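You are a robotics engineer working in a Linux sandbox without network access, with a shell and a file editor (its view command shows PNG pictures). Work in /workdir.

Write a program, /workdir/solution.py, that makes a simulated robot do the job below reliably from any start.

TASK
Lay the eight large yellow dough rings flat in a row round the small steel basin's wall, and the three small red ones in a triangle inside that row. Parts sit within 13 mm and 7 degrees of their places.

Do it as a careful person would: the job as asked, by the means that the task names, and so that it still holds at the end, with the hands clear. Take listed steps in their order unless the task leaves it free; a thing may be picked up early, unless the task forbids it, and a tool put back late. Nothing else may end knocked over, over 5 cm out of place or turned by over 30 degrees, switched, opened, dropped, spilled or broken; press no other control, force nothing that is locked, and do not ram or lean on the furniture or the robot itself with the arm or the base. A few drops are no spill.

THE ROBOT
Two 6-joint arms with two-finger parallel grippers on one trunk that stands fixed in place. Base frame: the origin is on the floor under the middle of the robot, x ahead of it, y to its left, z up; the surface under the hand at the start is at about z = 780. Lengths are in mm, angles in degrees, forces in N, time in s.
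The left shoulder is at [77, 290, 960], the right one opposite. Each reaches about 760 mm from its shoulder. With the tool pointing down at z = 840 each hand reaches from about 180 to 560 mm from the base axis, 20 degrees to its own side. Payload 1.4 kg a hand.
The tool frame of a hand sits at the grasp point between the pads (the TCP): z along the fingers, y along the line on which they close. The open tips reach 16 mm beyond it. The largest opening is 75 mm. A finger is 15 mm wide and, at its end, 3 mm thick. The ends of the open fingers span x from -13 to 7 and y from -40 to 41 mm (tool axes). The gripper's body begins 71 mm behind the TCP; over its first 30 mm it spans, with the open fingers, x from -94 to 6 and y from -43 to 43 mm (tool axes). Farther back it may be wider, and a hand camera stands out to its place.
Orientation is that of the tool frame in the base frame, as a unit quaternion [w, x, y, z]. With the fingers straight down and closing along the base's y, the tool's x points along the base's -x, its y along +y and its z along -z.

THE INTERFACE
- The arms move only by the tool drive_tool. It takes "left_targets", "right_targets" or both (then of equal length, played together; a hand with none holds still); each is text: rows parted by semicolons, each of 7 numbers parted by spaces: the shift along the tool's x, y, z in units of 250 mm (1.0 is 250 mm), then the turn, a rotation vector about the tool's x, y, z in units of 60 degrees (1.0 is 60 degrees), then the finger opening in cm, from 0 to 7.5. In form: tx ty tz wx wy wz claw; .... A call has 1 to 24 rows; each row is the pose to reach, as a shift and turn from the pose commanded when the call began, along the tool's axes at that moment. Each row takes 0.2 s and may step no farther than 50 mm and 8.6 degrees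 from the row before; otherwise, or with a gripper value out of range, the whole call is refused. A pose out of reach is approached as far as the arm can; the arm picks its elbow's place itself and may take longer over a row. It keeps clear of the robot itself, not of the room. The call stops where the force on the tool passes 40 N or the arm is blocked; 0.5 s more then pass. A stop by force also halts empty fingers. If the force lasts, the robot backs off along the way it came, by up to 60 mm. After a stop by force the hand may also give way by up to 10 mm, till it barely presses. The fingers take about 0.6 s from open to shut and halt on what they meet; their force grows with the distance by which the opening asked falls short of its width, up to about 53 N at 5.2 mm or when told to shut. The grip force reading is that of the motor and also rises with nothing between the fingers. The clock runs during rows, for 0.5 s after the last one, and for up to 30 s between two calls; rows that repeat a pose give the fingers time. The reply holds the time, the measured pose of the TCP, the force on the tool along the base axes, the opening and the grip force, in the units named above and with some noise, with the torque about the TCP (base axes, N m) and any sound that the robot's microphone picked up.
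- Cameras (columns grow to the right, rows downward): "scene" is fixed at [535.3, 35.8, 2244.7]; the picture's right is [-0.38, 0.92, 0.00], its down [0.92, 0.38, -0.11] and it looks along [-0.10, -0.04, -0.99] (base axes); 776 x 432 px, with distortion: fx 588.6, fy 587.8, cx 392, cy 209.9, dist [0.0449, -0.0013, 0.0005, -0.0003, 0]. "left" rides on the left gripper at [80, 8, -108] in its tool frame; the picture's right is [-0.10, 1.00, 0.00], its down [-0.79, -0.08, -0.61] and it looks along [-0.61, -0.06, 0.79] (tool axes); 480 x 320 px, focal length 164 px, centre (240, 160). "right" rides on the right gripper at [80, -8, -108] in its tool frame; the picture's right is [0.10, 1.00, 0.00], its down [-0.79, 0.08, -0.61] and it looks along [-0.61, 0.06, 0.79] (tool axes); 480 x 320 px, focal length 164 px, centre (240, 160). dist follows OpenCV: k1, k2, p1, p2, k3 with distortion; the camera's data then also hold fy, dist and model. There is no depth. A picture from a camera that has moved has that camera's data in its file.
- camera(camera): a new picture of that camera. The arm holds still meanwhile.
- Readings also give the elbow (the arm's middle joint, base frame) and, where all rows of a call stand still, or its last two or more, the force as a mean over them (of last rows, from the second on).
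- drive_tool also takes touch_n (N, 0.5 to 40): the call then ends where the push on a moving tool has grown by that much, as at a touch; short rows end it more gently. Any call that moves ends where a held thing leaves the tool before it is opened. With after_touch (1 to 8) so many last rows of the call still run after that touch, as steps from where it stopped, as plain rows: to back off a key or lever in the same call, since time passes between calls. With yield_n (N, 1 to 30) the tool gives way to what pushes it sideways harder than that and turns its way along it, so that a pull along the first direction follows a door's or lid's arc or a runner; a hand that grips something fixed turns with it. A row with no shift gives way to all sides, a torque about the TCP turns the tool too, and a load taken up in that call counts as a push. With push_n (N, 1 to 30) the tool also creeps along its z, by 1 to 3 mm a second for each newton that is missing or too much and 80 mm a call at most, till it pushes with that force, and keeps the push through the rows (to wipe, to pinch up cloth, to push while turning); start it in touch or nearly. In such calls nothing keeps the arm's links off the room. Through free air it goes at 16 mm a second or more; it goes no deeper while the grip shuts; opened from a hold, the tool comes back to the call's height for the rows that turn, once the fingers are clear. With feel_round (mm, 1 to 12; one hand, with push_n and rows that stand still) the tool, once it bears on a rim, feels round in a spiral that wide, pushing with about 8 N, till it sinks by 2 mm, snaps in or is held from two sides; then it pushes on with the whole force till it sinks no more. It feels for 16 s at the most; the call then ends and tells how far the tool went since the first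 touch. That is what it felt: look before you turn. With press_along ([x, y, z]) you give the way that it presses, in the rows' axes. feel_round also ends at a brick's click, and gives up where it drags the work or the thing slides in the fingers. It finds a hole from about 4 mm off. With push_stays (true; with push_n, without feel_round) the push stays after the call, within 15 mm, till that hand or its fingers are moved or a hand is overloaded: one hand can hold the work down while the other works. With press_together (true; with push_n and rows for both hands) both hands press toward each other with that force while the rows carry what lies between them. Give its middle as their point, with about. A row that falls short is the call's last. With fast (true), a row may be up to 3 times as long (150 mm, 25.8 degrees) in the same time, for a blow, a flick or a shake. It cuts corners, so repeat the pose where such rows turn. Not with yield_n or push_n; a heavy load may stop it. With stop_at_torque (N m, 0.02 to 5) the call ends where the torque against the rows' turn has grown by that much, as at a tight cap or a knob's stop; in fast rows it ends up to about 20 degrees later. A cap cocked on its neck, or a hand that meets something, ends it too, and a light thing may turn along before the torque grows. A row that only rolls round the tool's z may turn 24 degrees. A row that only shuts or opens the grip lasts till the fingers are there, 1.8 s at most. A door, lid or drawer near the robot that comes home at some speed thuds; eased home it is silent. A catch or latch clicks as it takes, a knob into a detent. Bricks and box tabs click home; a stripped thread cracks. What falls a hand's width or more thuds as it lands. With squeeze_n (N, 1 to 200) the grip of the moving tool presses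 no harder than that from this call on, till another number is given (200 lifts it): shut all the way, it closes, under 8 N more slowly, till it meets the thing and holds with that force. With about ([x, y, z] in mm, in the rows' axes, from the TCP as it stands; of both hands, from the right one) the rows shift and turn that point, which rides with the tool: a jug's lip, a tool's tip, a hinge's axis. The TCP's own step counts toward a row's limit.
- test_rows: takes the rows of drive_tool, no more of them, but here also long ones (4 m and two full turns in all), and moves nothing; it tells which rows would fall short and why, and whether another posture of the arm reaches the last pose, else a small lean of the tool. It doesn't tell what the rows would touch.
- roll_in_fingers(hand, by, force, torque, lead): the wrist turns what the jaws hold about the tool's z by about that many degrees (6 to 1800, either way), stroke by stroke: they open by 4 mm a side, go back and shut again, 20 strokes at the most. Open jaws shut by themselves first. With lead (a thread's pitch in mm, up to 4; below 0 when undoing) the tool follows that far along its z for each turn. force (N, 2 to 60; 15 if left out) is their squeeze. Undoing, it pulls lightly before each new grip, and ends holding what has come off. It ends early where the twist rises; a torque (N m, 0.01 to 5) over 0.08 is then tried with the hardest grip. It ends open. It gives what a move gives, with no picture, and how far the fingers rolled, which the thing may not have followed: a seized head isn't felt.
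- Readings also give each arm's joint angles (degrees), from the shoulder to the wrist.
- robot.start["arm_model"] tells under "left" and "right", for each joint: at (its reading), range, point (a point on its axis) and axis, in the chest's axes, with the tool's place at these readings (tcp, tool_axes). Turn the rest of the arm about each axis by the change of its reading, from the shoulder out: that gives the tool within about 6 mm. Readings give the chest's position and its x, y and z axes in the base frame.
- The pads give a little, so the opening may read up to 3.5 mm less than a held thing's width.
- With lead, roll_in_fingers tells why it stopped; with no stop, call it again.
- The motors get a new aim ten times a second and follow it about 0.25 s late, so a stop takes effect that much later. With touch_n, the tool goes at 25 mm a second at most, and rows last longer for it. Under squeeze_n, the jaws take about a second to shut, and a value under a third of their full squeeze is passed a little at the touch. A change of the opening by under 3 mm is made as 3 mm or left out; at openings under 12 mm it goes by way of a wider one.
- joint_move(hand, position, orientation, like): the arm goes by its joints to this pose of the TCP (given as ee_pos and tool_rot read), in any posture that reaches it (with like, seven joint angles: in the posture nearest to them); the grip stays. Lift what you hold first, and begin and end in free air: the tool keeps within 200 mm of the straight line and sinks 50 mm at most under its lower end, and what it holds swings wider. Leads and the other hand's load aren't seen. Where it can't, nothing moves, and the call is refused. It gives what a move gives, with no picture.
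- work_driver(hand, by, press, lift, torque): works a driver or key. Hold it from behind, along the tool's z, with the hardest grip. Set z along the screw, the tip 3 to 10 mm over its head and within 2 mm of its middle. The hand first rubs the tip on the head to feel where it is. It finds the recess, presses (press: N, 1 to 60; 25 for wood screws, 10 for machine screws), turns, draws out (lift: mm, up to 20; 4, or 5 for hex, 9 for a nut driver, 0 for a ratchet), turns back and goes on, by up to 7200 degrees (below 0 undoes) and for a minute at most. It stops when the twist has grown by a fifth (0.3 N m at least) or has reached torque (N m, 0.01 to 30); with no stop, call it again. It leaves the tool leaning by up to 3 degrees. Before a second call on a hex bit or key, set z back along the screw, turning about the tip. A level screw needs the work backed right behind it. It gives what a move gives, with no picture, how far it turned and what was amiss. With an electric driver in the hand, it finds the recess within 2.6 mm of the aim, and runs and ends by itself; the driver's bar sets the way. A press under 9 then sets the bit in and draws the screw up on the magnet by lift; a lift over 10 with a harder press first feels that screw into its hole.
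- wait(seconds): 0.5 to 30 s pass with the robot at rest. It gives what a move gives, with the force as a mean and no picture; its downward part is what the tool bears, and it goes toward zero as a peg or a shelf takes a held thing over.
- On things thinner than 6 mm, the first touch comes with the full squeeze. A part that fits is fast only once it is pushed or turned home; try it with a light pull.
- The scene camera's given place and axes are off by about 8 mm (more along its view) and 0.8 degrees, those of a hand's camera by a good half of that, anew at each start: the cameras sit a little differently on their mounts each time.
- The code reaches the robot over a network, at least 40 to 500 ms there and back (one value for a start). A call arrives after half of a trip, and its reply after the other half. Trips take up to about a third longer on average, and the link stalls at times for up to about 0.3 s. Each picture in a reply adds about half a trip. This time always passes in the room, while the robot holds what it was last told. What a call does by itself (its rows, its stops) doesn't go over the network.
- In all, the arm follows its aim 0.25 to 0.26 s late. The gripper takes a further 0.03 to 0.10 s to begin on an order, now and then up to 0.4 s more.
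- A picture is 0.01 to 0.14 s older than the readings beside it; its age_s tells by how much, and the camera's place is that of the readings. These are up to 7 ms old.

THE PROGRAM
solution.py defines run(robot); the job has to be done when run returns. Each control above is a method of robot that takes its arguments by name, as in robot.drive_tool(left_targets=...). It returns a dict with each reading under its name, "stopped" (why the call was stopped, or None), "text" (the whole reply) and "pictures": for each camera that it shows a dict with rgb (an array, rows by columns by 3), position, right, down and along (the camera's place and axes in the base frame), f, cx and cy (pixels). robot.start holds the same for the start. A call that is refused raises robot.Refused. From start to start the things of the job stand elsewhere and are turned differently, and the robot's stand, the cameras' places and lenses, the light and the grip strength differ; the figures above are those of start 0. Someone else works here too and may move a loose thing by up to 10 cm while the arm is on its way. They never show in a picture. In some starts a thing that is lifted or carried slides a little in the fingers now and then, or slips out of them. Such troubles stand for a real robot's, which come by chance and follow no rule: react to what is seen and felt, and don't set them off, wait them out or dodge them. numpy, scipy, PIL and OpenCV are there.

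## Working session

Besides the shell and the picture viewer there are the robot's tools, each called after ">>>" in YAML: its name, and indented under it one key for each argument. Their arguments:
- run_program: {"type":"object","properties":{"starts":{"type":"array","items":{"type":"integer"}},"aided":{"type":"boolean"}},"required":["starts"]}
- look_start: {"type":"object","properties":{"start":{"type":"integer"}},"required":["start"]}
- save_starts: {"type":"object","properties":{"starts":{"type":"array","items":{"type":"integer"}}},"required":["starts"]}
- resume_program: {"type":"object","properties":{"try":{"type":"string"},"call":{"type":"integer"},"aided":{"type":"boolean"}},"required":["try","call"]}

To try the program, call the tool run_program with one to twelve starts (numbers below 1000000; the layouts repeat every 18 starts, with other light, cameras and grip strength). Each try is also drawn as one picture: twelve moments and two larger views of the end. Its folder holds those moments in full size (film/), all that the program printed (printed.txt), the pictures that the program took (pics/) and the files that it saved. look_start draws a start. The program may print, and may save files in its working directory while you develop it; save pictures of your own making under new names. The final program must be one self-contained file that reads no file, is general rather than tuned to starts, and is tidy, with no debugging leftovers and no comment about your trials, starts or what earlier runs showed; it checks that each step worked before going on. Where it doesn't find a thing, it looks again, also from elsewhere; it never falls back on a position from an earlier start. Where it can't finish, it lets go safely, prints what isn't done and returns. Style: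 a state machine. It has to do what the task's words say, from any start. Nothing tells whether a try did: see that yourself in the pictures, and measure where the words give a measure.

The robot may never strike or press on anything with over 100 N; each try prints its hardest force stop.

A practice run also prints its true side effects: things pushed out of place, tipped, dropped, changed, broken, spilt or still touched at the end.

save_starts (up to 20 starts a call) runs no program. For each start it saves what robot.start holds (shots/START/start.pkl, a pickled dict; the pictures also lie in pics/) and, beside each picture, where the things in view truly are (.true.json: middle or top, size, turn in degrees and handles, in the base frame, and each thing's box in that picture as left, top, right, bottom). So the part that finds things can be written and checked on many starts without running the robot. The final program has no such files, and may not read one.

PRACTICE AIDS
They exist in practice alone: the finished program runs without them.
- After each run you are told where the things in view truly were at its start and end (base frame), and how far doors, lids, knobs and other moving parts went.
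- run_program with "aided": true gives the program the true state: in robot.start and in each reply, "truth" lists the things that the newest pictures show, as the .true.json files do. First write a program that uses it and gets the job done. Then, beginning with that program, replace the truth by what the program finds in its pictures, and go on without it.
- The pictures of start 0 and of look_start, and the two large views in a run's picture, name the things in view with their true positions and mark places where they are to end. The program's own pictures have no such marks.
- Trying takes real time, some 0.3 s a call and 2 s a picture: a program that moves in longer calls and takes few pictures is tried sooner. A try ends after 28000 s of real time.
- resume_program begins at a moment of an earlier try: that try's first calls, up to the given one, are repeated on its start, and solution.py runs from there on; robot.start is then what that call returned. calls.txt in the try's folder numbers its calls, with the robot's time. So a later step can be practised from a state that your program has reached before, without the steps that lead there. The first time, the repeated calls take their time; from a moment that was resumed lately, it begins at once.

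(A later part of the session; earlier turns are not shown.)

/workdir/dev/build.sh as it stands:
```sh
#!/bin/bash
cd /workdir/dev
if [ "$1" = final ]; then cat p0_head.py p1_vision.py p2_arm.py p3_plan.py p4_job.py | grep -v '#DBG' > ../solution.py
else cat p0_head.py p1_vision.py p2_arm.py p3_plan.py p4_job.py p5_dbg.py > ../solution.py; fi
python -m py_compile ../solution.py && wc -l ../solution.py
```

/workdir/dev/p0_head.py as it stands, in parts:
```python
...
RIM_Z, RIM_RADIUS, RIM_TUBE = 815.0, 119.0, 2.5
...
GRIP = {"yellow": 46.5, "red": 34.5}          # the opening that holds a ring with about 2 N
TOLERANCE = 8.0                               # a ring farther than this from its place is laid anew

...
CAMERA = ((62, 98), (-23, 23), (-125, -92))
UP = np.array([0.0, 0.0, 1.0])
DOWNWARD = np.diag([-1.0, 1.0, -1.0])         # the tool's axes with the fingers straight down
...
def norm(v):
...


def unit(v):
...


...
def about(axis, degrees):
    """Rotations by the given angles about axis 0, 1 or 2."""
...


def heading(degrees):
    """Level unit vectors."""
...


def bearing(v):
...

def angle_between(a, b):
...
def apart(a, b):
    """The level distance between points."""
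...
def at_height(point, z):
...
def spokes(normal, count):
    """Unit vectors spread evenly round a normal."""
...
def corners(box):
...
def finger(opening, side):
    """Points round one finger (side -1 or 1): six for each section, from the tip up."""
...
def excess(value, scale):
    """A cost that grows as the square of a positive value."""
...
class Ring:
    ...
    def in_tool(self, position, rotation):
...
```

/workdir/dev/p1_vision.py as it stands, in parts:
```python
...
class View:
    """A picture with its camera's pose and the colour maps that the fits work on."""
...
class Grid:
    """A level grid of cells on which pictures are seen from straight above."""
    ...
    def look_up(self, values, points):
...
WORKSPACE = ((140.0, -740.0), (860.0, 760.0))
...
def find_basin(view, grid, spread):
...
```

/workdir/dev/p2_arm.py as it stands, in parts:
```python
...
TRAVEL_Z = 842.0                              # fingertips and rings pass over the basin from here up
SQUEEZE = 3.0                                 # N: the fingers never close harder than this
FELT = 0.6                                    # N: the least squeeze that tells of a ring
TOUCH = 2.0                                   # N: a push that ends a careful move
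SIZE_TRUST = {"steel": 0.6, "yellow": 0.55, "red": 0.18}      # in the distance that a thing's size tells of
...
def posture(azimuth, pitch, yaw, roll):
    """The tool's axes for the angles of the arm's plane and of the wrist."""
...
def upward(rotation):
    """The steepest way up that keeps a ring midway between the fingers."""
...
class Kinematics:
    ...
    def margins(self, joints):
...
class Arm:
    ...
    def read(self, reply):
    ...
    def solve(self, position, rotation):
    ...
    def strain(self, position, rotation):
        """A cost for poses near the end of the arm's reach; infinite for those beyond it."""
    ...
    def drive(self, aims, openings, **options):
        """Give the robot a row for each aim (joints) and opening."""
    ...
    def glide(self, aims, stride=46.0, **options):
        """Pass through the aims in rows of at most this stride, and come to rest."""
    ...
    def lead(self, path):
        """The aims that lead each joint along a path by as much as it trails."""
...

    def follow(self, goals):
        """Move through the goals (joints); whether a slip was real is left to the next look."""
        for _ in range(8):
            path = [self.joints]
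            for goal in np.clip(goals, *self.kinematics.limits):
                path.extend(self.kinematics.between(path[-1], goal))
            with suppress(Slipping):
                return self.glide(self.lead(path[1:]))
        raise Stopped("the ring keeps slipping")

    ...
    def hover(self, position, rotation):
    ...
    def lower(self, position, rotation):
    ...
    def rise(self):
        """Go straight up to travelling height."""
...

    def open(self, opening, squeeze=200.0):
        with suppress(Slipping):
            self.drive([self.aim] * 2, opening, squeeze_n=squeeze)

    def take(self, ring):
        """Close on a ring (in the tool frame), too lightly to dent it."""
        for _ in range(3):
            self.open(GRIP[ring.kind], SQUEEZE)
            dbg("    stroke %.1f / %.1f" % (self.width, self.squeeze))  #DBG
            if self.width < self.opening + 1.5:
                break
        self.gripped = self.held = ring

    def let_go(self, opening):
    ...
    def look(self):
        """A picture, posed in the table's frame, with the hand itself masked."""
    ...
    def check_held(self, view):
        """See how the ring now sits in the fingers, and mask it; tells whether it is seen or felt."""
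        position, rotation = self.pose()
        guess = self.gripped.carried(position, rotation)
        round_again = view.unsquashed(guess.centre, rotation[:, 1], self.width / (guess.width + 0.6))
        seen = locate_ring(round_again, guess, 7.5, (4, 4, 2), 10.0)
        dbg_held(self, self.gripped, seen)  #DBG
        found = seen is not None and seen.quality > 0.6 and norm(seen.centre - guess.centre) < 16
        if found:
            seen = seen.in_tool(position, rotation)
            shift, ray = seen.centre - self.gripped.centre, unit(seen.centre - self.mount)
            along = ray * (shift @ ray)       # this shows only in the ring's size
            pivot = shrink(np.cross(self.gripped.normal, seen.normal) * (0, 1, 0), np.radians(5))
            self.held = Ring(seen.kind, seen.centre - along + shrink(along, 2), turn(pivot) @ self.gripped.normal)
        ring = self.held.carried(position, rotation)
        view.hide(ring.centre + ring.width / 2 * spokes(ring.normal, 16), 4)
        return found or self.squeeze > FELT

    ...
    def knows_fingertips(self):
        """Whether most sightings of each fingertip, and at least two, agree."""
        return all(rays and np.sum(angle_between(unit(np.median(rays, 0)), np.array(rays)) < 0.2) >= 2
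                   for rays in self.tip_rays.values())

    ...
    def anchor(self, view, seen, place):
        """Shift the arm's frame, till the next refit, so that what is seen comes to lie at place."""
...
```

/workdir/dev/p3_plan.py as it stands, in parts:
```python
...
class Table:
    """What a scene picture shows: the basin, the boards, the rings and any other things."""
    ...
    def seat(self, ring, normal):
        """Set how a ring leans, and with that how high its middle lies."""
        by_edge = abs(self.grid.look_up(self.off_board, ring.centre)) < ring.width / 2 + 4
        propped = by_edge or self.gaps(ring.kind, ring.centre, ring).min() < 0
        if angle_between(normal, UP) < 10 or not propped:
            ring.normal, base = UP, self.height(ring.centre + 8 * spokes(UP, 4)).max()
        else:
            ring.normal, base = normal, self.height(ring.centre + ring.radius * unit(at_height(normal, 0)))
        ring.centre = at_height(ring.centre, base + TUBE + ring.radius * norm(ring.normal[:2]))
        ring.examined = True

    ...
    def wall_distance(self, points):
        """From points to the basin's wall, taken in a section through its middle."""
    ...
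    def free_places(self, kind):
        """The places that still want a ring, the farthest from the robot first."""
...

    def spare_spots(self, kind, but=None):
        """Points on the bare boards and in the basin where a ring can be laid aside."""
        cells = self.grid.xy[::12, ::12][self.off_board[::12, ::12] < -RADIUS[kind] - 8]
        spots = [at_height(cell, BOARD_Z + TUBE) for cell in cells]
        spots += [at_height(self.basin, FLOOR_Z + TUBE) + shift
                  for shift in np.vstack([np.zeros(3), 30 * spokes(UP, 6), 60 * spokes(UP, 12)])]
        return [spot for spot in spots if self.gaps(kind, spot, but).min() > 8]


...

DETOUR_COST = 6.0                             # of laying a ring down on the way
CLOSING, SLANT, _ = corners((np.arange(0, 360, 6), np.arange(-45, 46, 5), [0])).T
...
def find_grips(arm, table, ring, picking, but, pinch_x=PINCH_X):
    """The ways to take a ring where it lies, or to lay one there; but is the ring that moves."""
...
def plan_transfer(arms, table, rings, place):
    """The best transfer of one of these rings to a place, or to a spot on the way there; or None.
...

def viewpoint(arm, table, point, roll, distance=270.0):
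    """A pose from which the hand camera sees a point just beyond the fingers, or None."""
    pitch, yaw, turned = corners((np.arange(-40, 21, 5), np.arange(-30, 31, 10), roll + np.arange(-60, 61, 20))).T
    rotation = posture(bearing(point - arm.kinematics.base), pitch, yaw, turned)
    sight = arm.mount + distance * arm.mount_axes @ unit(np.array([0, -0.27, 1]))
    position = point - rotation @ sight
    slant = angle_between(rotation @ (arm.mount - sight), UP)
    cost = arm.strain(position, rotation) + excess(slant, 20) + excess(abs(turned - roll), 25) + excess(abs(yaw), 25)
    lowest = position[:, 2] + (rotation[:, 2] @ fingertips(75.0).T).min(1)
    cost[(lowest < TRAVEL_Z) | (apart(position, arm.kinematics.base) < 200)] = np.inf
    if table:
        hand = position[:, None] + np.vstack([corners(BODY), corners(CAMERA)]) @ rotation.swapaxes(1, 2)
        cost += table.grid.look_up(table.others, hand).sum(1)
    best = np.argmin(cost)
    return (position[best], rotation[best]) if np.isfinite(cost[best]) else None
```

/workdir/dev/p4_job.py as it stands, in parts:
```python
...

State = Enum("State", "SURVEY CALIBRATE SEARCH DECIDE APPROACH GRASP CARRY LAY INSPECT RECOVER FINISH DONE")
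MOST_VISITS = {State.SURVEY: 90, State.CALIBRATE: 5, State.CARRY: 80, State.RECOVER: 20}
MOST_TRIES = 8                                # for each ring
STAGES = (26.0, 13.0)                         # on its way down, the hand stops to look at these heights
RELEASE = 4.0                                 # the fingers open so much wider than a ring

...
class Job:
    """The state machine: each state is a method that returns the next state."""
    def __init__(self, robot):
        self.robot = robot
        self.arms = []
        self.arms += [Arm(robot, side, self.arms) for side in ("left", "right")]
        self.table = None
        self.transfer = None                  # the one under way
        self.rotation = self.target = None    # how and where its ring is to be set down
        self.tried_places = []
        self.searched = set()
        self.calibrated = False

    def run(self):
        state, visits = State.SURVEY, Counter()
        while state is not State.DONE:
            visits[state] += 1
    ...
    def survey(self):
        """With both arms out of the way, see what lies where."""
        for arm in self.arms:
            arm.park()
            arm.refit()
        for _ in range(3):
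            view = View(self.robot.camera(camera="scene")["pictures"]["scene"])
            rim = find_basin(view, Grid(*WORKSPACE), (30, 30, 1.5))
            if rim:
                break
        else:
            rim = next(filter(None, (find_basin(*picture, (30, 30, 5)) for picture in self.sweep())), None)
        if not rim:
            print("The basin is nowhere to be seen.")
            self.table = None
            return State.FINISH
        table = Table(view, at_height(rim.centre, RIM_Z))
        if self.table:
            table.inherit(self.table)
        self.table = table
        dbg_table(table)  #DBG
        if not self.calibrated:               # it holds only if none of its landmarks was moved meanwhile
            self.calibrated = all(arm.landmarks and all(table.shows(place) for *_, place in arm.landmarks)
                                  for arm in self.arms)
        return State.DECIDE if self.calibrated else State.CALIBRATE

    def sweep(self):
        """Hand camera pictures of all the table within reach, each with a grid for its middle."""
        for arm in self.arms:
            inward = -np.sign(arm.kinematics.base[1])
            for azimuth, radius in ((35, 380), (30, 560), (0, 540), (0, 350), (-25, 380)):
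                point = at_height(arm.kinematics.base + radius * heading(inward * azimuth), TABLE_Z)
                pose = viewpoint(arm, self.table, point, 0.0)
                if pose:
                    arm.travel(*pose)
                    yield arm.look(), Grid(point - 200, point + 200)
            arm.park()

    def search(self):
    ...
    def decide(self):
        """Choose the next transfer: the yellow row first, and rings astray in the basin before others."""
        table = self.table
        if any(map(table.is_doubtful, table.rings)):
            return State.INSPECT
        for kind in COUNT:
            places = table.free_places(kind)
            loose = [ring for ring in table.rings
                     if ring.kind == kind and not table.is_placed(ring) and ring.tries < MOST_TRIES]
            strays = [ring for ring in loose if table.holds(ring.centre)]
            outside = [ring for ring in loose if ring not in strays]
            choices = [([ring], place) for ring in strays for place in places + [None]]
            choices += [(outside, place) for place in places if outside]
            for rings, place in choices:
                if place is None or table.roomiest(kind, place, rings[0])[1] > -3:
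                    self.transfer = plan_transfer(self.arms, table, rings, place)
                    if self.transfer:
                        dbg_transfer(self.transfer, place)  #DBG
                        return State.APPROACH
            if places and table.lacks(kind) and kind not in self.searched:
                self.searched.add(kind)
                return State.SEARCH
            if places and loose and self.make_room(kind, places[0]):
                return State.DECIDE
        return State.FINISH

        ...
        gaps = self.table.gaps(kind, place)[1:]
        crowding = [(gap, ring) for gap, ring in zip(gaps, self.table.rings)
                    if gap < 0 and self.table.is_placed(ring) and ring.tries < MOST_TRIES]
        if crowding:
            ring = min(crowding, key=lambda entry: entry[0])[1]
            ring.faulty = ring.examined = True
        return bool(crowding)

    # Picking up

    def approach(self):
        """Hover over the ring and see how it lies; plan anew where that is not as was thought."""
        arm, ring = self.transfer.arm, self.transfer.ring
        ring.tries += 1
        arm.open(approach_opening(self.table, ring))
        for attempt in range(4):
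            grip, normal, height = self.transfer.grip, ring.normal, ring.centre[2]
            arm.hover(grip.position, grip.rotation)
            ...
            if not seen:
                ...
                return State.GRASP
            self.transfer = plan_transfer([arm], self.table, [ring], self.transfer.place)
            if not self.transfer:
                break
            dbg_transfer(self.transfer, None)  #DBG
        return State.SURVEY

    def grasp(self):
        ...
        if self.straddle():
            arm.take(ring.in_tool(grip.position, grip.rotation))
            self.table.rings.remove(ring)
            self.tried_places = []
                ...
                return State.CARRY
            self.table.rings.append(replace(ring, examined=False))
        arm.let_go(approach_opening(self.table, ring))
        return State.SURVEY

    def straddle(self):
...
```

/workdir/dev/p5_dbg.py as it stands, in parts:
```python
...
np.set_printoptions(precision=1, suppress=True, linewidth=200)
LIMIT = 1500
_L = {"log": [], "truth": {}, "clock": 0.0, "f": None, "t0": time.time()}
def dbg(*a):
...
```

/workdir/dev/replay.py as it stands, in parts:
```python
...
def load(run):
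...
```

```bash
cd /workdir; cat dev/t_plan.py; cat dev/replay.py; ls shots | tr '\n' ' '; ls runs | cut -c1-3 | uniq -c | tail -15
```

```text
from mont import *
import json,time,types
exec(''.join(open(f).read() for f in ('p0_head.py','p1_vision.py','p2_arm.py','p3_plan.py','p4_job.py','p5_dbg.py')))
np.set_printoptions(precision=0,suppress=True,linewidth=170)
dbg=dbg_transfer=lambda *a:None
for s in map(int,sys.argv[1:]):
    st=pickle.load(open(f'/workdir/shots/{s}/start.pkl','rb'));T=json.load(open(f'/workdir/shots/{s}/pics/000_scene.true.json'))['things']
    st.setdefault('stopped',None)
    job=Job(types.SimpleNamespace(start=st))
    v=View(st['pictures']['scene']);b=find_basin(v,Grid(*WORKSPACE),(30,30,1.5));t=job.table=Table(v,at_height(b,RIM_Z))
    off=at_height(b-[x for x in T if 'basin' in x['name']][0]['centre'],0)
    for a in job.arms: a.shift=off.copy()
    for x in T:
        if 'dough ring' in x['name'] and apart(np.array([r.centre for r in t.rings]),np.array(x['centre'])+off).min()>25:
            t.rings.append(t.resting('red' if 'red' in x['name'] else 'yellow',np.array(x['centre'])+off))
    out=[];t0=time.time()
    for k in range(30):
        if job.decide() is not State.APPROACH: break
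        tr=job.transfer;arm=tr.arm;tr.ring.tries+=1
        arm.held=tr.ring.in_tool(tr.grip.position,tr.grip.rotation);t.rings.remove(tr.ring);arm.opening=GRIP[tr.ring.kind]
        R=plan_drop(arm,t,tr.place)
        sl=arm.held.carried(np.zeros(3),R).tilt if R is not None else -1
        final=apart(t.places(tr.ring.kind),tr.place).min()<1
        out.append('%s%s%.0f%s%s'%(arm.side[0].upper() if final else arm.side[0],'' if final else ('b' if t.holds(tr.place) else 'w'),tr.cost,'' if sl<12 and sl>=0 else '(s%d)'%sl,'[%.0f,%.0f]'%_clear(arm,t,tr.place,R) if R is not None and min(_clear(arm,t,tr.place,R))<4 else ''))
        t.rings.append(Ring(tr.ring.kind,tr.place,tries=tr.ring.tries));arm.held=None
    vp=[viewpoint(a,t,t.basin,0) is not None for a in job.arms]
    print(s,b[:2]-off[:2],'placed',sum(map(t.is_placed,t.rings)),'%.0fs'%(time.time()-t0),vp,' '.join(out),flush=True)
"""replay(run) -> module namespace, with a fake robot that feeds the logged replies."""
import pickle,os,sys,numpy as np
class End(BaseException): pass
class Fake:
    class Refused(Exception): pass
    def __init__(s,start,log,upto=10**9): s.start,s.log,s.i,s.upto=start,log,0,upto
    def __getattr__(s,name):
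        def call(**kw):
            if s.i>=min(len(s.log),s.upto): raise End()
            n,k,r=s.log[s.i]; assert n==name,(s.i,n,name); s.i+=1; return r
        return call
def load(run):
    d='/workdir/runs/'+run
    ns={'__name__':'sol'}; import types; m=types.ModuleType('sol'); sys.modules['sol']=m
    exec(open(d+'/solution.py').read(),m.__dict__)
    m._L['f']=open('/dev/null','w'); m.print=lambda *a,**k:None
    return m,pickle.load(open(d+'/log.pkl','rb'))
def play(m,data,upto=10**9):
    fake=Fake(*data,upto); m.fake=fake
    job=m._L['job']=m.Job(m._Spy(fake))
    try: job.run()
    except (End, KeyError): pass
    return job
0 1 10 11 12 13 14 15 16 17 2 3 4 5 6 7 8 9       1 027
      1 028
      1 029
      1 030
      1 031
      1 032
      6 033
      1 034
      8 035
      1 036
      3 037
      8 038
      1 039
     12 040
     12 041
```

View /workdir/start0/pics/000_scene.png

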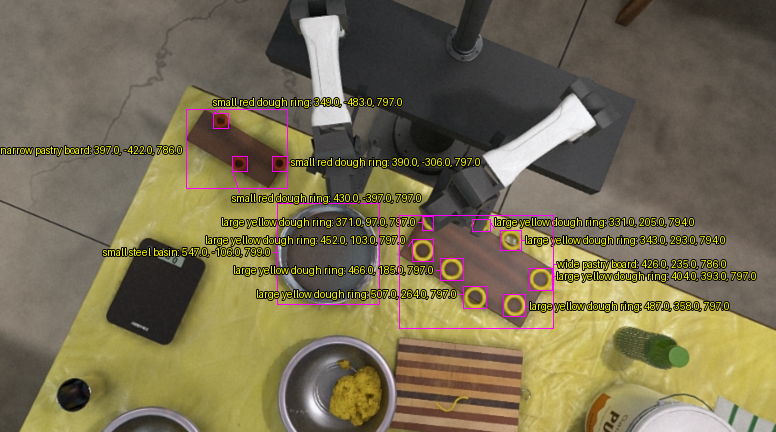

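```bash
cd /workdir/dev; export OMP_NUM_THREADS=1; (python t_plan.py 0 1 2 3 4 5 6 7 8 > /tmp/a.txt 2>&1 &  python t_plan.py 9 10 11 12 13 14 15 16 17 > /tmp/b.txt 2>&1; wait); cat /tmp/a.txt /tmp/b.txt
```

```text
Traceback (most recent call last):
  File "/workdir/dev/t_plan.py", line 10, in <module>
    v=View(st['pictures']['scene']);b=find_basin(v,Grid(*WORKSPACE),(30,30,1.5));t=job.table=Table(v,at_height(b,RIM_Z))
                                                                                                     ~~~~~~~~~^^^^^^^^^
  File "<string>", line 101, in at_height
TypeError: 'Ring' object is not subscriptable
Traceback (most recent call last):
  File "/workdir/dev/t_plan.py", line 10, in <module>
    v=View(st['pictures']['scene']);b=find_basin(v,Grid(*WORKSPACE),(30,30,1.5));t=job.table=Table(v,at_height(b,RIM_Z))
                                                                                                     ~~~~~~~~~^^^^^^^^^
  File "<string>", line 101, in at_height
TypeError: 'Ring' object is not subscriptable
```

```bash
cd /workdir/dev; sed -i 's/b=find_basin(v,Grid(\*WORKSPACE),(30,30,1.5));/b=find_basin(v,Grid(*WORKSPACE),(30,30,1.5)).centre;/' t_plan.py
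sed -i 's/^GRIP = .*/GRIP = {"yellow": 50.3, "red": 35.3}          # the opening that holds a ring with about 1 N/' p0_head.py
export OMP_NUM_THREADS=1; (python t_plan.py 0 1 2 3 4 5 6 7 8 > /tmp/a.txt 2>&1 &  python t_plan.py 9 10 11 12 13 14 15 16 17 > /tmp/b.txt 2>&1; wait); cat /tmp/a.txt /tmp/b.txt
```

```text
0 [ 547. -106.] placed 11 5s [True, True] R3 R6[5,4] L11(s19) lw7 R3 L8 lw8 R4 L3 R16[2,3] R1 R1 R2
1 [638. -56.] placed 9 18s [True, True] R10(s20) lw17 R13(s15) lw17 R13(s15) lw11 R7 L6(s14) L10(s14) R7(s19) R4(s14) R10(s20)
2 [ 559. -148.] placed 11 4s [True, True] R3 R6[5,4] R7 lw7 R3 R11 lw7 R2 L3 lw16 R5[16,3] R1 R0 R3
3 [ 439. -159.] placed 11 3s [True, True] R4(s19) R5 L6 lw6 R2 L1 lw9 R5 L2 L16[-1,3] R0 R0 R0
4 [ 390. -143.] placed 11 2s [True, True] R0 R0 R1 R2 L0 R5 L0 L5[4,4] R0 R2 R2
5 [455. -65.] placed 11 2s [True, True] R2 L6(s14) L5[5,3] L5 L0 L5[5,3] L0 L4[4,4] R0 R0 R1
6 [376. -44.] placed 11 5s [True, True] L0 L1 L0 L4 L9 R11 L10 L15[3,2] R0 R0 R1
7 [ 466. -108.] placed 11 3s [True, True] R4 R7 L6 lb6 R0 L3 L9(s14) L0 L17[16,3] R0 R1 R1
8 [ 565. -131.] placed 11 4s [True, True] R4(s14) R7 R7 lw8 R4 lw11 R7 lw8 R4 L3 L12[2,3] R2 R1 R4
9 [ 552. -143.] placed 11 5s [True, True] R3 R9 R9 lw8 R4 lw11 R7 lw10 R6 L3 lw11 R5[15,4] R1 R0 R1
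10 [ 501. -150.] placed 11 3s [True, True] R1 R3 R3 lw6 R2 L4 lw6 R2 L4 L9[7,3] R0 R0 R0
11 [492. -59.] placed 11 3s [True, True] R2 L10(s14) L6 lb6 R0 L1 L7[8,2] L0 L5[16,3] R0 R0 R3
12 [ 577. -163.] placed 11 4s [True, True] R4(s14) R8 R10 lw8 R4 lw11 R7 lw8 R4 L6(s14) lw12 R5[15,4] R2 R1 R3
13 [398.  -1.] placed 11 5s [True, True] L1 L1 L0 L3 L10 L14 L12 L17[3,4] R0 R1 R1
14 [449. -52.] placed 11 2s [True, True] R2 L4(s14) L5[5,3] R5 L0 L5[5,3] L0 L9[2,2] R0 R1 R2
15 [ 497. -150.] placed 11 3s [True, True] R1 R1 R2 R5 L3 lw6 R2 L2 L8(s14) R0 R0 R1
16 [ 460. -150.] placed 11 3s [True, True] R0 R1 R4 R5 L1 lw6 R2 L1 L15[-1,2] R0 R1 R1
17 [ 360. -150.] placed 11 5s [True, True] R0 R2 R1 L2 R5 L3 R9 R17[3,2] R0 R10 R20
```

```bash
cd /workdir/dev; ls ../shots/1/pics; cat mont.py; cat > t_tmp.py <<'E'
from mont import *
import json,time,types
exec(''.join(open(f).read() for f in ('p0_head.py','p1_vision.py','p2_arm.py','p3_plan.py','p4_job.py','p5_dbg.py')))
np.set_printoptions(precision=0,suppress=True,linewidth=170)
s=1
st=pickle.load(open(f'/workdir/shots/{s}/start.pkl','rb'));T=json.load(open(f'/workdir/shots/{s}/pics/000_scene.true.json'))['things']
st.setdefault('stopped',None)
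job=Job(types.SimpleNamespace(start=st))
v=View(st['pictures']['scene']);b=find_basin(v,Grid(*WORKSPACE),(30,30,1.5)).centre;t=job.table=Table(v,at_height(b,RIM_Z))
off=at_height(b-[x for x in T if 'basin' in x['name']][0]['centre'],0)
for a in job.arms: a.shift=off.copy(); k=a.kinematics; print(k.base,k.shoulder,k.upper,k.fore,k.link,k.wrist,k.limits)
for ang in range(-90,91,15):
    p=at_height(t.basin,789)+75*heading(np.array(float(ang)))
    o=[]
    for a in job.arms:
        g=find_grips(a,t,Ring('yellow',p),False,None)
        sl=np.degrees(np.arcsin(g.normal[:,0]))
        o.append('%s d%.0f n%d '%(a.side,apart(p,a.kinematics.base),len(g.cost))+' '.join('%d:%.0f'%(x,g.cost[abs(sl-x)<1].min()) for x in range(-45,46,5) if (abs(sl-x)<1).any()))
    print(ang,p[:2]-off[:2],*o,sep=' | ')
E
python t_tmp.py
```

```text
000_left.json
000_left.png
000_left.true.json
000_right.json
000_right.png
000_right.true.json
000_scene.json
000_scene.png
000_scene.true.json
import sys,pickle,numpy as np,cv2
def montage(imgs,cols,path='/tmp/m0.png',labels=None):
    h=max(i.shape[0] for i in imgs);w=max(i.shape[1] for i in imgs);rows=-(-len(imgs)//cols)
    W=np.zeros((h*rows,w*cols,3),np.uint8)
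    for k,i in enumerate(imgs):
        y,x=divmod(k,cols);i=np.ascontiguousarray(i)
        if labels: cv2.putText(i,str(labels[k]),(3,14),0,0.5,(255,255,255),1)
        W[y*h:y*h+i.shape[0],x*w:x*w+i.shape[1]]=i
    cv2.imwrite(path,W[...,::-1])
def crop(im,x0,y0,x1,y1,s): return cv2.resize(im[y0:y1,x0:x1],None,fx=s,fy=s,interpolation=cv2.INTER_CUBIC)
[ 60. 300.   0.] (960+20.006248885781197j) 263.95880306464704 252.16364099191952 (-74.06057991295279+0.08118235889228537j) [ -44.    0. -166.] [[-148.  -88.   21.  -88.    2. -118.]
 [ 173.  118.  175.   88.  178.  118.]]
[  60. -300.    0.] (960+20.04791964546589j) 263.97912680175915 252.19304162516022 (-73.96805005114166+0.0342583967619204j) [ -44.   -0. -166.] [[-148.  -88.   21.  -88.    2. -118.]
 [ 173.  118.  175.   88.  178.  118.]]
-90 | [ 638. -131.] | left d712 n0  | right d582 n7 -45:6 -40:7 -35:9 40:10
-75 | [ 657. -128.] | left d726 n0  | right d601 n6 -45:5 -40:7
-60 | [ 676. -121.] | left d736 n0  | right d621 n7 -45:5 -40:7
-45 | [ 691. -109.] | left d742 n0  | right d639 n4 -45:5
-30 | [703. -94.] | left d743 n0  | right d655 n0 
-15 | [710. -75.] | left d740 n0  | right d668 n0 
0 | [713. -56.] | left d732 n0  | right d677 n0 
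15 | [710. -37.] | left d721 n0  | right d681 n0 
30 | [703. -19.] | left d706 n0  | right d681 n0 
45 | [691.  -3.] | left d688 n0  | right d677 n0 
60 | [676.   9.] | left d669 n0  | right d668 n0 
75 | [657.  16.] | left d649 n0  | right d655 n0 
90 | [638.  19.] | left d631 n0  | right d640 n5 -45:6
```

View /workdir/shots/1/pics/000_scene.png

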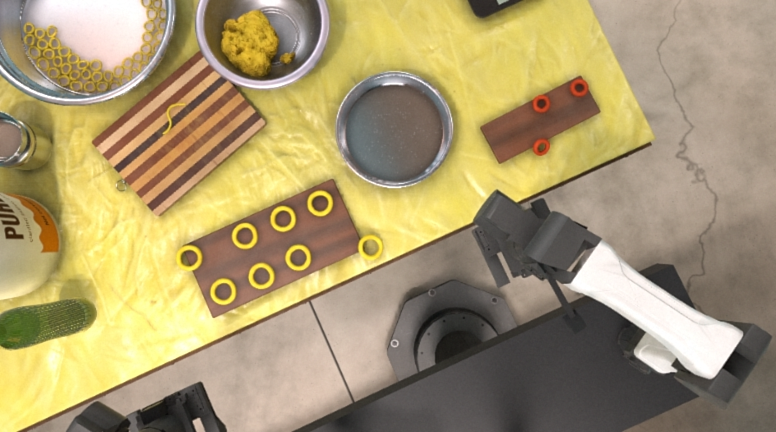

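```bash
cd /workdir/dev; cat >> t_tmp.py <<'E'
a=job.arms[1]
print('----')
for d in (600,620,640,650,660,670,680,690):
  for sl in (35,40,45,50):
    p=at_height(a.kinematics.base+d*heading(np.array(22.)),789)
    R=posture(22.,-sl,0,0)
    pos=p+R[:,0]-R[:,2]*15
    j=a.solve(pos,R); j2=a.solve(pos+58*UP,R)
    cam=pos+corners(CAMERA)@R.T
    print(d,sl,a.kinematics.margins(j),a.kinematics.margins(j2)[2],'cam low %.0f'%cam[:,2].min(), 'R02 %.2f'%R[0,2])
E
python t_tmp.py | sed -n '/----/,$p'
```

```text
----
600 35 [151.  52.  27.  57.  88. 118.] 17.904901124396567 cam low 820 R02 0.53
600 40 [151.  58.  41.  70.  88. 118.] 34.844028462955734 cam low 807 R02 0.60
600 45 [151.  61.  51.  81.  88. 118.] 46.50108753255931 cam low 795 R02 0.66
600 50 [151.  64.  59.  84.  88. 118.] 55.76232926359002 cam low 782 R02 0.71
620 35 [151.  41.   5.  46.  88. 118.] -7.0 cam low 820 R02 0.53
620 40 [151.  51.  28.  64.  88. 118.] 20.2546541578698 cam low 807 R02 0.60
620 45 [151.  56.  41.  76.  88. 118.] 35.85063935244379 cam low 795 R02 0.66
620 50 [151.  59.  50.  88.  88. 118.] 46.79667034671715 cam low 782 R02 0.71
640 35 [151.  35.  -7.  40.  88. 118.] -7.0 cam low 820 R02 0.53
640 40 [151.  41.   7.  53.  88. 118.] -7.0 cam low 807 R02 0.60
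640 45 [151.  50.  28.  70.  88. 118.] 21.662654704734464 cam low 795 R02 0.66
640 50 [151.  54.  40.  83.  88. 118.] 36.14454061012099 cam low 782 R02 0.71
650 35 [151.  35.  -7.  40.  88. 118.] -7.0 cam low 820 R02 0.53
650 40 [151.  34.  -7.  46.  88. 118.] -7.0 cam low 807 R02 0.60
650 45 [151.  46.  20.  66.  88. 118.] 10.84722924660015 cam low 795 R02 0.66
650 50 [151.  51.  34.  80.  88. 118.] 29.738566234211724 cam low 782 R02 0.71
660 35 [151.  35.  -7.  40.  88. 118.] -7.0 cam low 820 R02 0.53
660 40 [151.  34.  -7.  46.  88. 118.] -7.0 cam low 807 R02 0.60
660 45 [151.  40.   8.  60.  88. 118.] -7.0 cam low 795 R02 0.66
660 50 [151.  48.  27.  76.  88. 118.] 22.00024983111109 cam low 782 R02 0.71
670 35 [151.  34.  -7.  40.  88. 118.] -7.0 cam low 820 R02 0.53
670 40 [151.  34.  -7.  46.  88. 118.] -7.0 cam low 807 R02 0.60
670 45 [151.  32.  -7.  52.  88. 118.] -7.0 cam low 795 R02 0.66
670 50 [151.  44.  19.  72.  88. 118.] 11.311199755510359 cam low 782 R02 0.71
680 35 [151.  34.  -7.  40.  88. 118.] -7.0 cam low 820 R02 0.53
680 40 [151.  33.  -7.  46.  88. 118.] -7.0 cam low 807 R02 0.60
680 45 [151.  32.  -7.  52.  88. 118.] -7.0 cam low 795 R02 0.66
680 50 [151.  37.   5.  65.  88. 118.] -7.0 cam low 782 R02 0.71
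690 35 [151.  34.  -7.  41.  88. 118.] -7.0 cam low 820 R02 0.53
690 40 [151.  33.  -7.  46.  88. 118.] -7.0 cam low 807 R02 0.60
690 45 [151.  32.  -7.  53.  88. 118.] -7.0 cam low 795 R02 0.66
690 50 [151.  31.  -7.  59.  88. 118.] -7.0 cam low 782 R02 0.71
```

```bash
cd /workdir/dev; mkdir -p old/od3; cp p?_*.py old/od3/; python - <<'E'
import re
def sub(f,a,b,n=1):
    s=open(f).read(); assert s.count(a)>=1,(f,a); assert n!=1 or s.count(a)==1,(f,a,s.count(a)); open(f,'w').write(s.replace(a,b))
# arm
sub('p2_arm.py','''SQUEEZE = 3.0                                 # N: the fingers never close harder than this
FELT = 0.6                                    # N: the least squeeze that tells of a ring
''','''ASKED_STEP, STEP = 2.1, 2.8                   # the fingers' shortest step: as it is asked for, and as it is made
FELT = 0.45                                   # N: the least squeeze that tells of a ring
''')
sub('p2_arm.py','''    def follow(self, goals):''','''    def follow(self, goals, stride=46.0):''')
sub('p2_arm.py','''return self.glide(self.lead(path[1:]))''','''return self.glide(self.lead(path[1:]), stride)''')
sub('p2_arm.py','''    def open(self, opening, squeeze=200.0):
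        with suppress(Slipping):
            self.drive([self.aim] * 2, opening, squeeze_n=squeeze)

    def take(self, ring):
        """Close on a ring (in the tool frame), too lightly to dent it."""
        for _ in range(3):
            self.open(GRIP[ring.kind], SQUEEZE)
            dbg("    stroke %.1f / %.1f" % (self.width, self.squeeze))  #DBG
            if self.width < self.opening + 1.5:
                break
        self.gripped = self.held = ring
''','''    def open(self, opening):
        with suppress(Slipping):
            self.drive([self.aim], opening)
        dbg("    fingers %.1f -> %.1f / %.1f" % (opening, self.width, self.squeeze))  #DBG

    def take(self, ring, grip):
        """Close on a ring (in the tool frame) in short steps: longer ones overshoot and dent it."""
        self.open(grip + 2 * STEP)
        for _ in range(3):
            if self.width > grip + STEP / 2:
                self.open(self.width - ASKED_STEP)
        self.opening = self.width
        self.gripped = self.held = ring
''')
sub('p2_arm.py','''found = seen is not None and seen.quality > 0.6 and norm''','''found = seen is not None and norm''')
sub('p2_arm.py','''np.array(rays)) < 0.2) >= 2''','''np.array(rays)) < 0.3) >= 2''')
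sub('p2_arm.py','''        if found:
            seen = seen.in_tool(position, rotation)''','''        if found and seen.quality > 0.6:
            seen = seen.in_tool(position, rotation)''')
# table
sub('p0_head.py','''TOLERANCE = 8.0 ''','''FLAT = {"yellow": 10.0, "red": 16.0}          # a ring that seems to lean less than this lies flat
TOLERANCE = 8.0 ''')
sub('p3_plan.py','''if angle_between(normal, UP) < 10 or not propped:''','''if angle_between(normal, UP) < FLAT[ring.kind] or not propped:''')
sub('p3_plan.py','''    def spare_spots(self''','''    def lets_slide(self, shift):
        """Whether the basin can slide by a shift without meeting anything."""
        rim = self.basin + (RIM_RADIUS + RIM_TUBE) * spokes(UP, 72)
        swept = rim[(rim - self.basin) @ shift > 0] + np.multiply.outer(np.linspace(0.1, 1, 10), shift)[:, None]
        swept = swept[apart(swept, self.basin) > RIM_RADIUS + 6]
        return not (np.any(self.grid.look_up(self.off_board, swept) < 0) or self.grid.look_up(self.others, swept).any()
                    or any(np.any(apart(swept, ring.centre) < ring.width / 2 + 3) for ring in self.rings))

    def spare_spots(self''')
sub('p3_plan.py','''DETOUR_COST = 6.0 ''','''REACH = 612.0                                 # from an arm's base; beyond it the hand leans too far to see well
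DETOUR_COST = 6.0 ''')
sub('p3_plan.py','''def viewpoint(''','''def farthest(arms, points):
    """How far the remotest of some points is from the nearer arm."""
    return np.min([apart(points, arm.kinematics.base) for arm in arms], 0).max(-1)


def plan_pull(arms, table):
    """The shift that best brings the basin's far places within easy reach, or None."""
    shifts = (np.arange(20, 151, 10)[:, None, None] * heading(np.arange(110, 251, 5))).reshape(-1, 3)
    places = table.places("yellow")
    reach = farthest(arms, places + shifts[:, None])
    order = np.argsort(excess(reach - REACH + 45, 20) + norm(shifts) / 50)
    gains = shifts[order][reach[order] < farthest(arms, places) - 15]
    return next(filter(table.lets_slide, gains), None)


def plan_slide(arms, table, shift):
    """An arm, the tool's axes and the TCP's stroke that slide the basin by the near side of its wall."""
    way, pulling = unit(shift), shift[0] < 0
    clear, touching = (78.0, 98.0) if pulling else (-158.0, -136.0)
    stroke = at_height(table.basin, RIM_Z + 3) + np.outer([clear, touching + norm(shift)], way)
    slants = np.arange(10, 36, 5)
    rotations = about(2, bearing(-way if pulling else way)) @ about(1, -slants) @ DOWNWARD
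    costs = np.array([excess(abs(slants - 18), 10) + sum(arm.strain(point, rotations) for point in (*stroke, *stroke + 40 * UP))
                      for arm in arms])
    side, slant = np.unravel_index(np.argmin(costs), costs.shape)
    return (arms[side], rotations[slant], stroke) if np.isfinite(costs.min()) else None


def viewpoint(''')
# job
sub('p4_job.py','"SURVEY CALIBRATE SEARCH DECIDE APPROACH','"SURVEY CALIBRATE SEARCH DECIDE SLIDE APPROACH')
sub('p4_job.py','''        self.searched = set()
''','''        self.searched = set()
        self.stroke = None                    # how the basin is to be slid
        self.slides = 0
        self.basin_home = None                # where the basin stood before it was drawn nearer
        self.firmer = 0.0                     # by so much the fingers close farther once rings have slipped
''')
sub('p4_job.py','''            places = table.free_places(kind)
            loose''','''            places = table.free_places(kind)
            if places and farthest(self.arms, np.array(places)) > REACH and self.may_slide(plan_pull(self.arms, table)):
                return State.SLIDE
            loose''')
sub('p4_job.py','''                return State.DECIDE
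        return State.FINISH

''','''                return State.DECIDE
        if self.basin_home is not None and apart(table.basin, self.basin_home) > 25:
            back = self.basin_home - table.basin
            if self.may_slide(next(filter(table.lets_slide, np.outer([1.0, 0.85, 0.7], back)), None)):
                return State.SLIDE
        return State.FINISH

    def may_slide(self, shift):
        """Plan the stroke for a shift of the basin; tells whether there is one."""
        self.stroke = shift is not None and self.slides < MOST_SLIDES and plan_slide(self.arms, self.table, shift)
        dbg("  slide", shift, self.stroke and self.stroke[0].side)  #DBG
        return bool(self.stroke)

''')
sub('p4_job.py','''MOST_TRIES = 8                                # for each ring
''','''MOST_TRIES = 8                                # for each ring
MOST_SLIDES = 6                               # of the basin
''')
sub('p4_job.py','''    # Picking up

''','''    def slide(self):
        """With open fingers, draw the basin nearer by the inside of its wall or push it back by the outside."""
        arm, rotation, (start, end) = self.stroke
        self.slides += 1
        if self.basin_home is None:
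            self.basin_home = self.table.basin
        arm.open(60.0)
        arm.hover(start, rotation)
        view, rim = self.look(arm)
        dbg("  rim", rim and rim.centre - self.table.basin)  #DBG
        if rim:
            arm.anchor(view, rim, self.table.basin)
            arm.hover(start, rotation)
            arm.lower(start, rotation)
            arm.follow([arm.solve(point, rotation) for point in (end, end + 10 * unit(start - end))], 6.0)
            arm.rise()
        return State.SURVEY

    # Picking up

''')
sub('p4_job.py','''            self.transfer = plan_transfer([arm], self.table, [ring], self.transfer.place)
            if not self.transfer:
                break
''','''            place = self.transfer.place
            self.transfer = plan_transfer([arm], self.table, [ring], place)
            if not self.transfer:             # a pose that no hand could take is more likely seen amiss
                ring.examined = plan_transfer(self.arms, self.table, [ring], place) is not None
                break
''')
sub('p4_job.py','''            arm.take(ring.in_tool(grip.position, grip.rotation))
''','''            arm.take(ring.in_tool(grip.position, grip.rotation), GRIP[ring.kind] - self.firmer)
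''')
sub('p4_job.py','''            self.table.rings.append(replace(ring, examined=False))
        arm.let_go(''','''            self.table.rings.append(replace(ring, examined=False))
            self.firmer = min(self.firmer + 0.4, 1.2)
            arm.lower(grip.position + STAGES[-1] * upward(grip.rotation), grip.rotation)      # in case it is held after all
        arm.let_go(''')
sub('p5_dbg.py','LIMIT = 1500','LIMIT = 1700')
E
./build.sh; cat > t_tmp.py <<'E'
from mont import *
import json,time,types
exec(''.join(open(f).read() for f in ('p0_head.py','p1_vision.py','p2_arm.py','p3_plan.py','p4_job.py','p5_dbg.py')))
np.set_printoptions(precision=0,suppress=True,linewidth=170)
for s in (1,0,2,8,9,12):
    st=pickle.load(open(f'/workdir/shots/{s}/start.pkl','rb'));T=json.load(open(f'/workdir/shots/{s}/pics/000_scene.true.json'))['things']
    st.setdefault('stopped',None)
    job=Job(types.SimpleNamespace(start=st))
    v=View(st['pictures']['scene']);b=find_basin(v,Grid(*WORKSPACE),(30,30,1.5)).centre;t=job.table=Table(v,at_height(b,RIM_Z))
    off=at_height(b-[x for x in T if 'basin' in x['name']][0]['centre'],0)
    for a in job.arms: a.shift=off.copy()
    sh=plan_pull(job.arms,t); print(s,off,farthest(job.arms,t.places('yellow')),sh,sh is not None and farthest(job.arms,t.places('yellow')+sh))
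    if sh is not None:
        p=plan_slide(job.arms,t,sh); print(p[0].side,p[1][:,2]*100,p[2].ravel())
        hand=np.vstack([finger(60,k).reshape(-1,3) for k in(-1,1)])@p[1].T
        print([round(t.wall_distance(p[2][0]+d*unit(sh)+hand).min(),1) for d in (0,10,15,20,25)], (p[2][0]+hand)[:,2].min())
        t.basin=t.basin+sh; p=plan_slide(job.arms,t,-sh); print(p[0].side,p[1][:,2]*100,p[2].ravel())
        hand=np.vstack([finger(60,k).reshape(-1,3) for k in(-1,1)])@p[1].T
        print([round(t.wall_distance(p[2][0]-d*unit(sh)+hand).min(),1) for d in (0,10,15,20,25,30)], (p[2][0]+hand)[:,2].min())
E
python t_tmp.py
```

```text
1769 ../solution.py
1 [-18. -10.   0.] 676.8623158483443 [-108.  -19.    0.] 571.3937255979072
right [ 42.   7. -91.] [ 543.  -79.  818.  415. -102.  818.]
[np.float64(22.7), np.float64(14.3), np.float64(10.1), np.float64(5.7), np.float64(1.5)] 801.3859840987101
right [ 34.   6. -94.] [ 356. -112.  818.  486.  -89.  818.]
[np.float64(23.4), np.float64(14.7), np.float64(10.2), np.float64(5.8), np.float64(2.3), np.float64(-2.3)] 801.2548173507971
0 [ -1. -21.   0.] 587.0693832498862 None False
2 [13. -1.  0.] 606.580978880556 [-39.  -7.   0.] 566.7067110056776
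right [ 34.   6. -94.] [ 496. -163.  818.  436. -173.  818.]
[np.float64(22.7), np.float64(14.1), np.float64(9.8), np.float64(5.5), np.float64(1.1)] 801.2548173507971
right [ 34.   6. -94.] [ 377. -184.  818.  438. -173.  818.]
[np.float64(23.4), np.float64(14.7), np.float64(10.2), np.float64(5.8), np.float64(2.3), np.float64(-2.3)] 801.2548173507971
8 [  1. -14.   0.] 601.767247154861 [-29.  -8.   0.] 571.7672792149014
right [ 33.   9. -94.] [ 491. -165.  818.  443. -178.  818.]
[np.float64(22.7), np.float64(14.1), np.float64(9.8), np.float64(5.5), np.float64(1.1)] 801.2548173507971
right [ 33.   9. -94.] [ 385. -194.  818.  435. -180.  818.]
[np.float64(23.4), np.float64(14.7), np.float64(10.2), np.float64(5.8), np.float64(2.3), np.float64(-2.3)] 801.2548173507971
9 [11.  0.  0.] 599.4010444248936 None False
12 [ 11. -13.   0.] 616.0959580422783 [-47. -17.   0.] 566.6751626940083
right [ 32.  12. -94.] [ 515. -202.  818.  449. -226.  818.]
[np.float64(22.7), np.float64(14.1), np.float64(9.8), np.float64(5.5), np.float64(1.1)] 801.2548173507971
right [ 32.  12. -94.] [ 393. -247.  818.  461. -222.  818.]
[np.float64(23.4), np.float64(14.7), np.float64(10.2), np.float64(5.8), np.float64(2.3), np.float64(-2.3)] 801.2548173507971
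```

```bash
cd /workdir/dev; python - <<'E'
def sub(f,a,b,n=1):
    s=open(f).read(); assert s.count(a)==1,(f,a,s.count(a)); open(f,'w').write(s.replace(a,b))
sub('p3_plan.py','(78.0, 98.0) if pulling else (-158.0, -136.0)','(82.0, 104.0) if pulling else (-154.0, -130.0)')
sub('p3_plan.py','apart(points, arm.kinematics.base) for arm in arms], 0)','apart(points, arm.kinematics.base + arm.shift) for arm in arms], 0)')
E
./build.sh
```

```text
1769 ../solution.py
```

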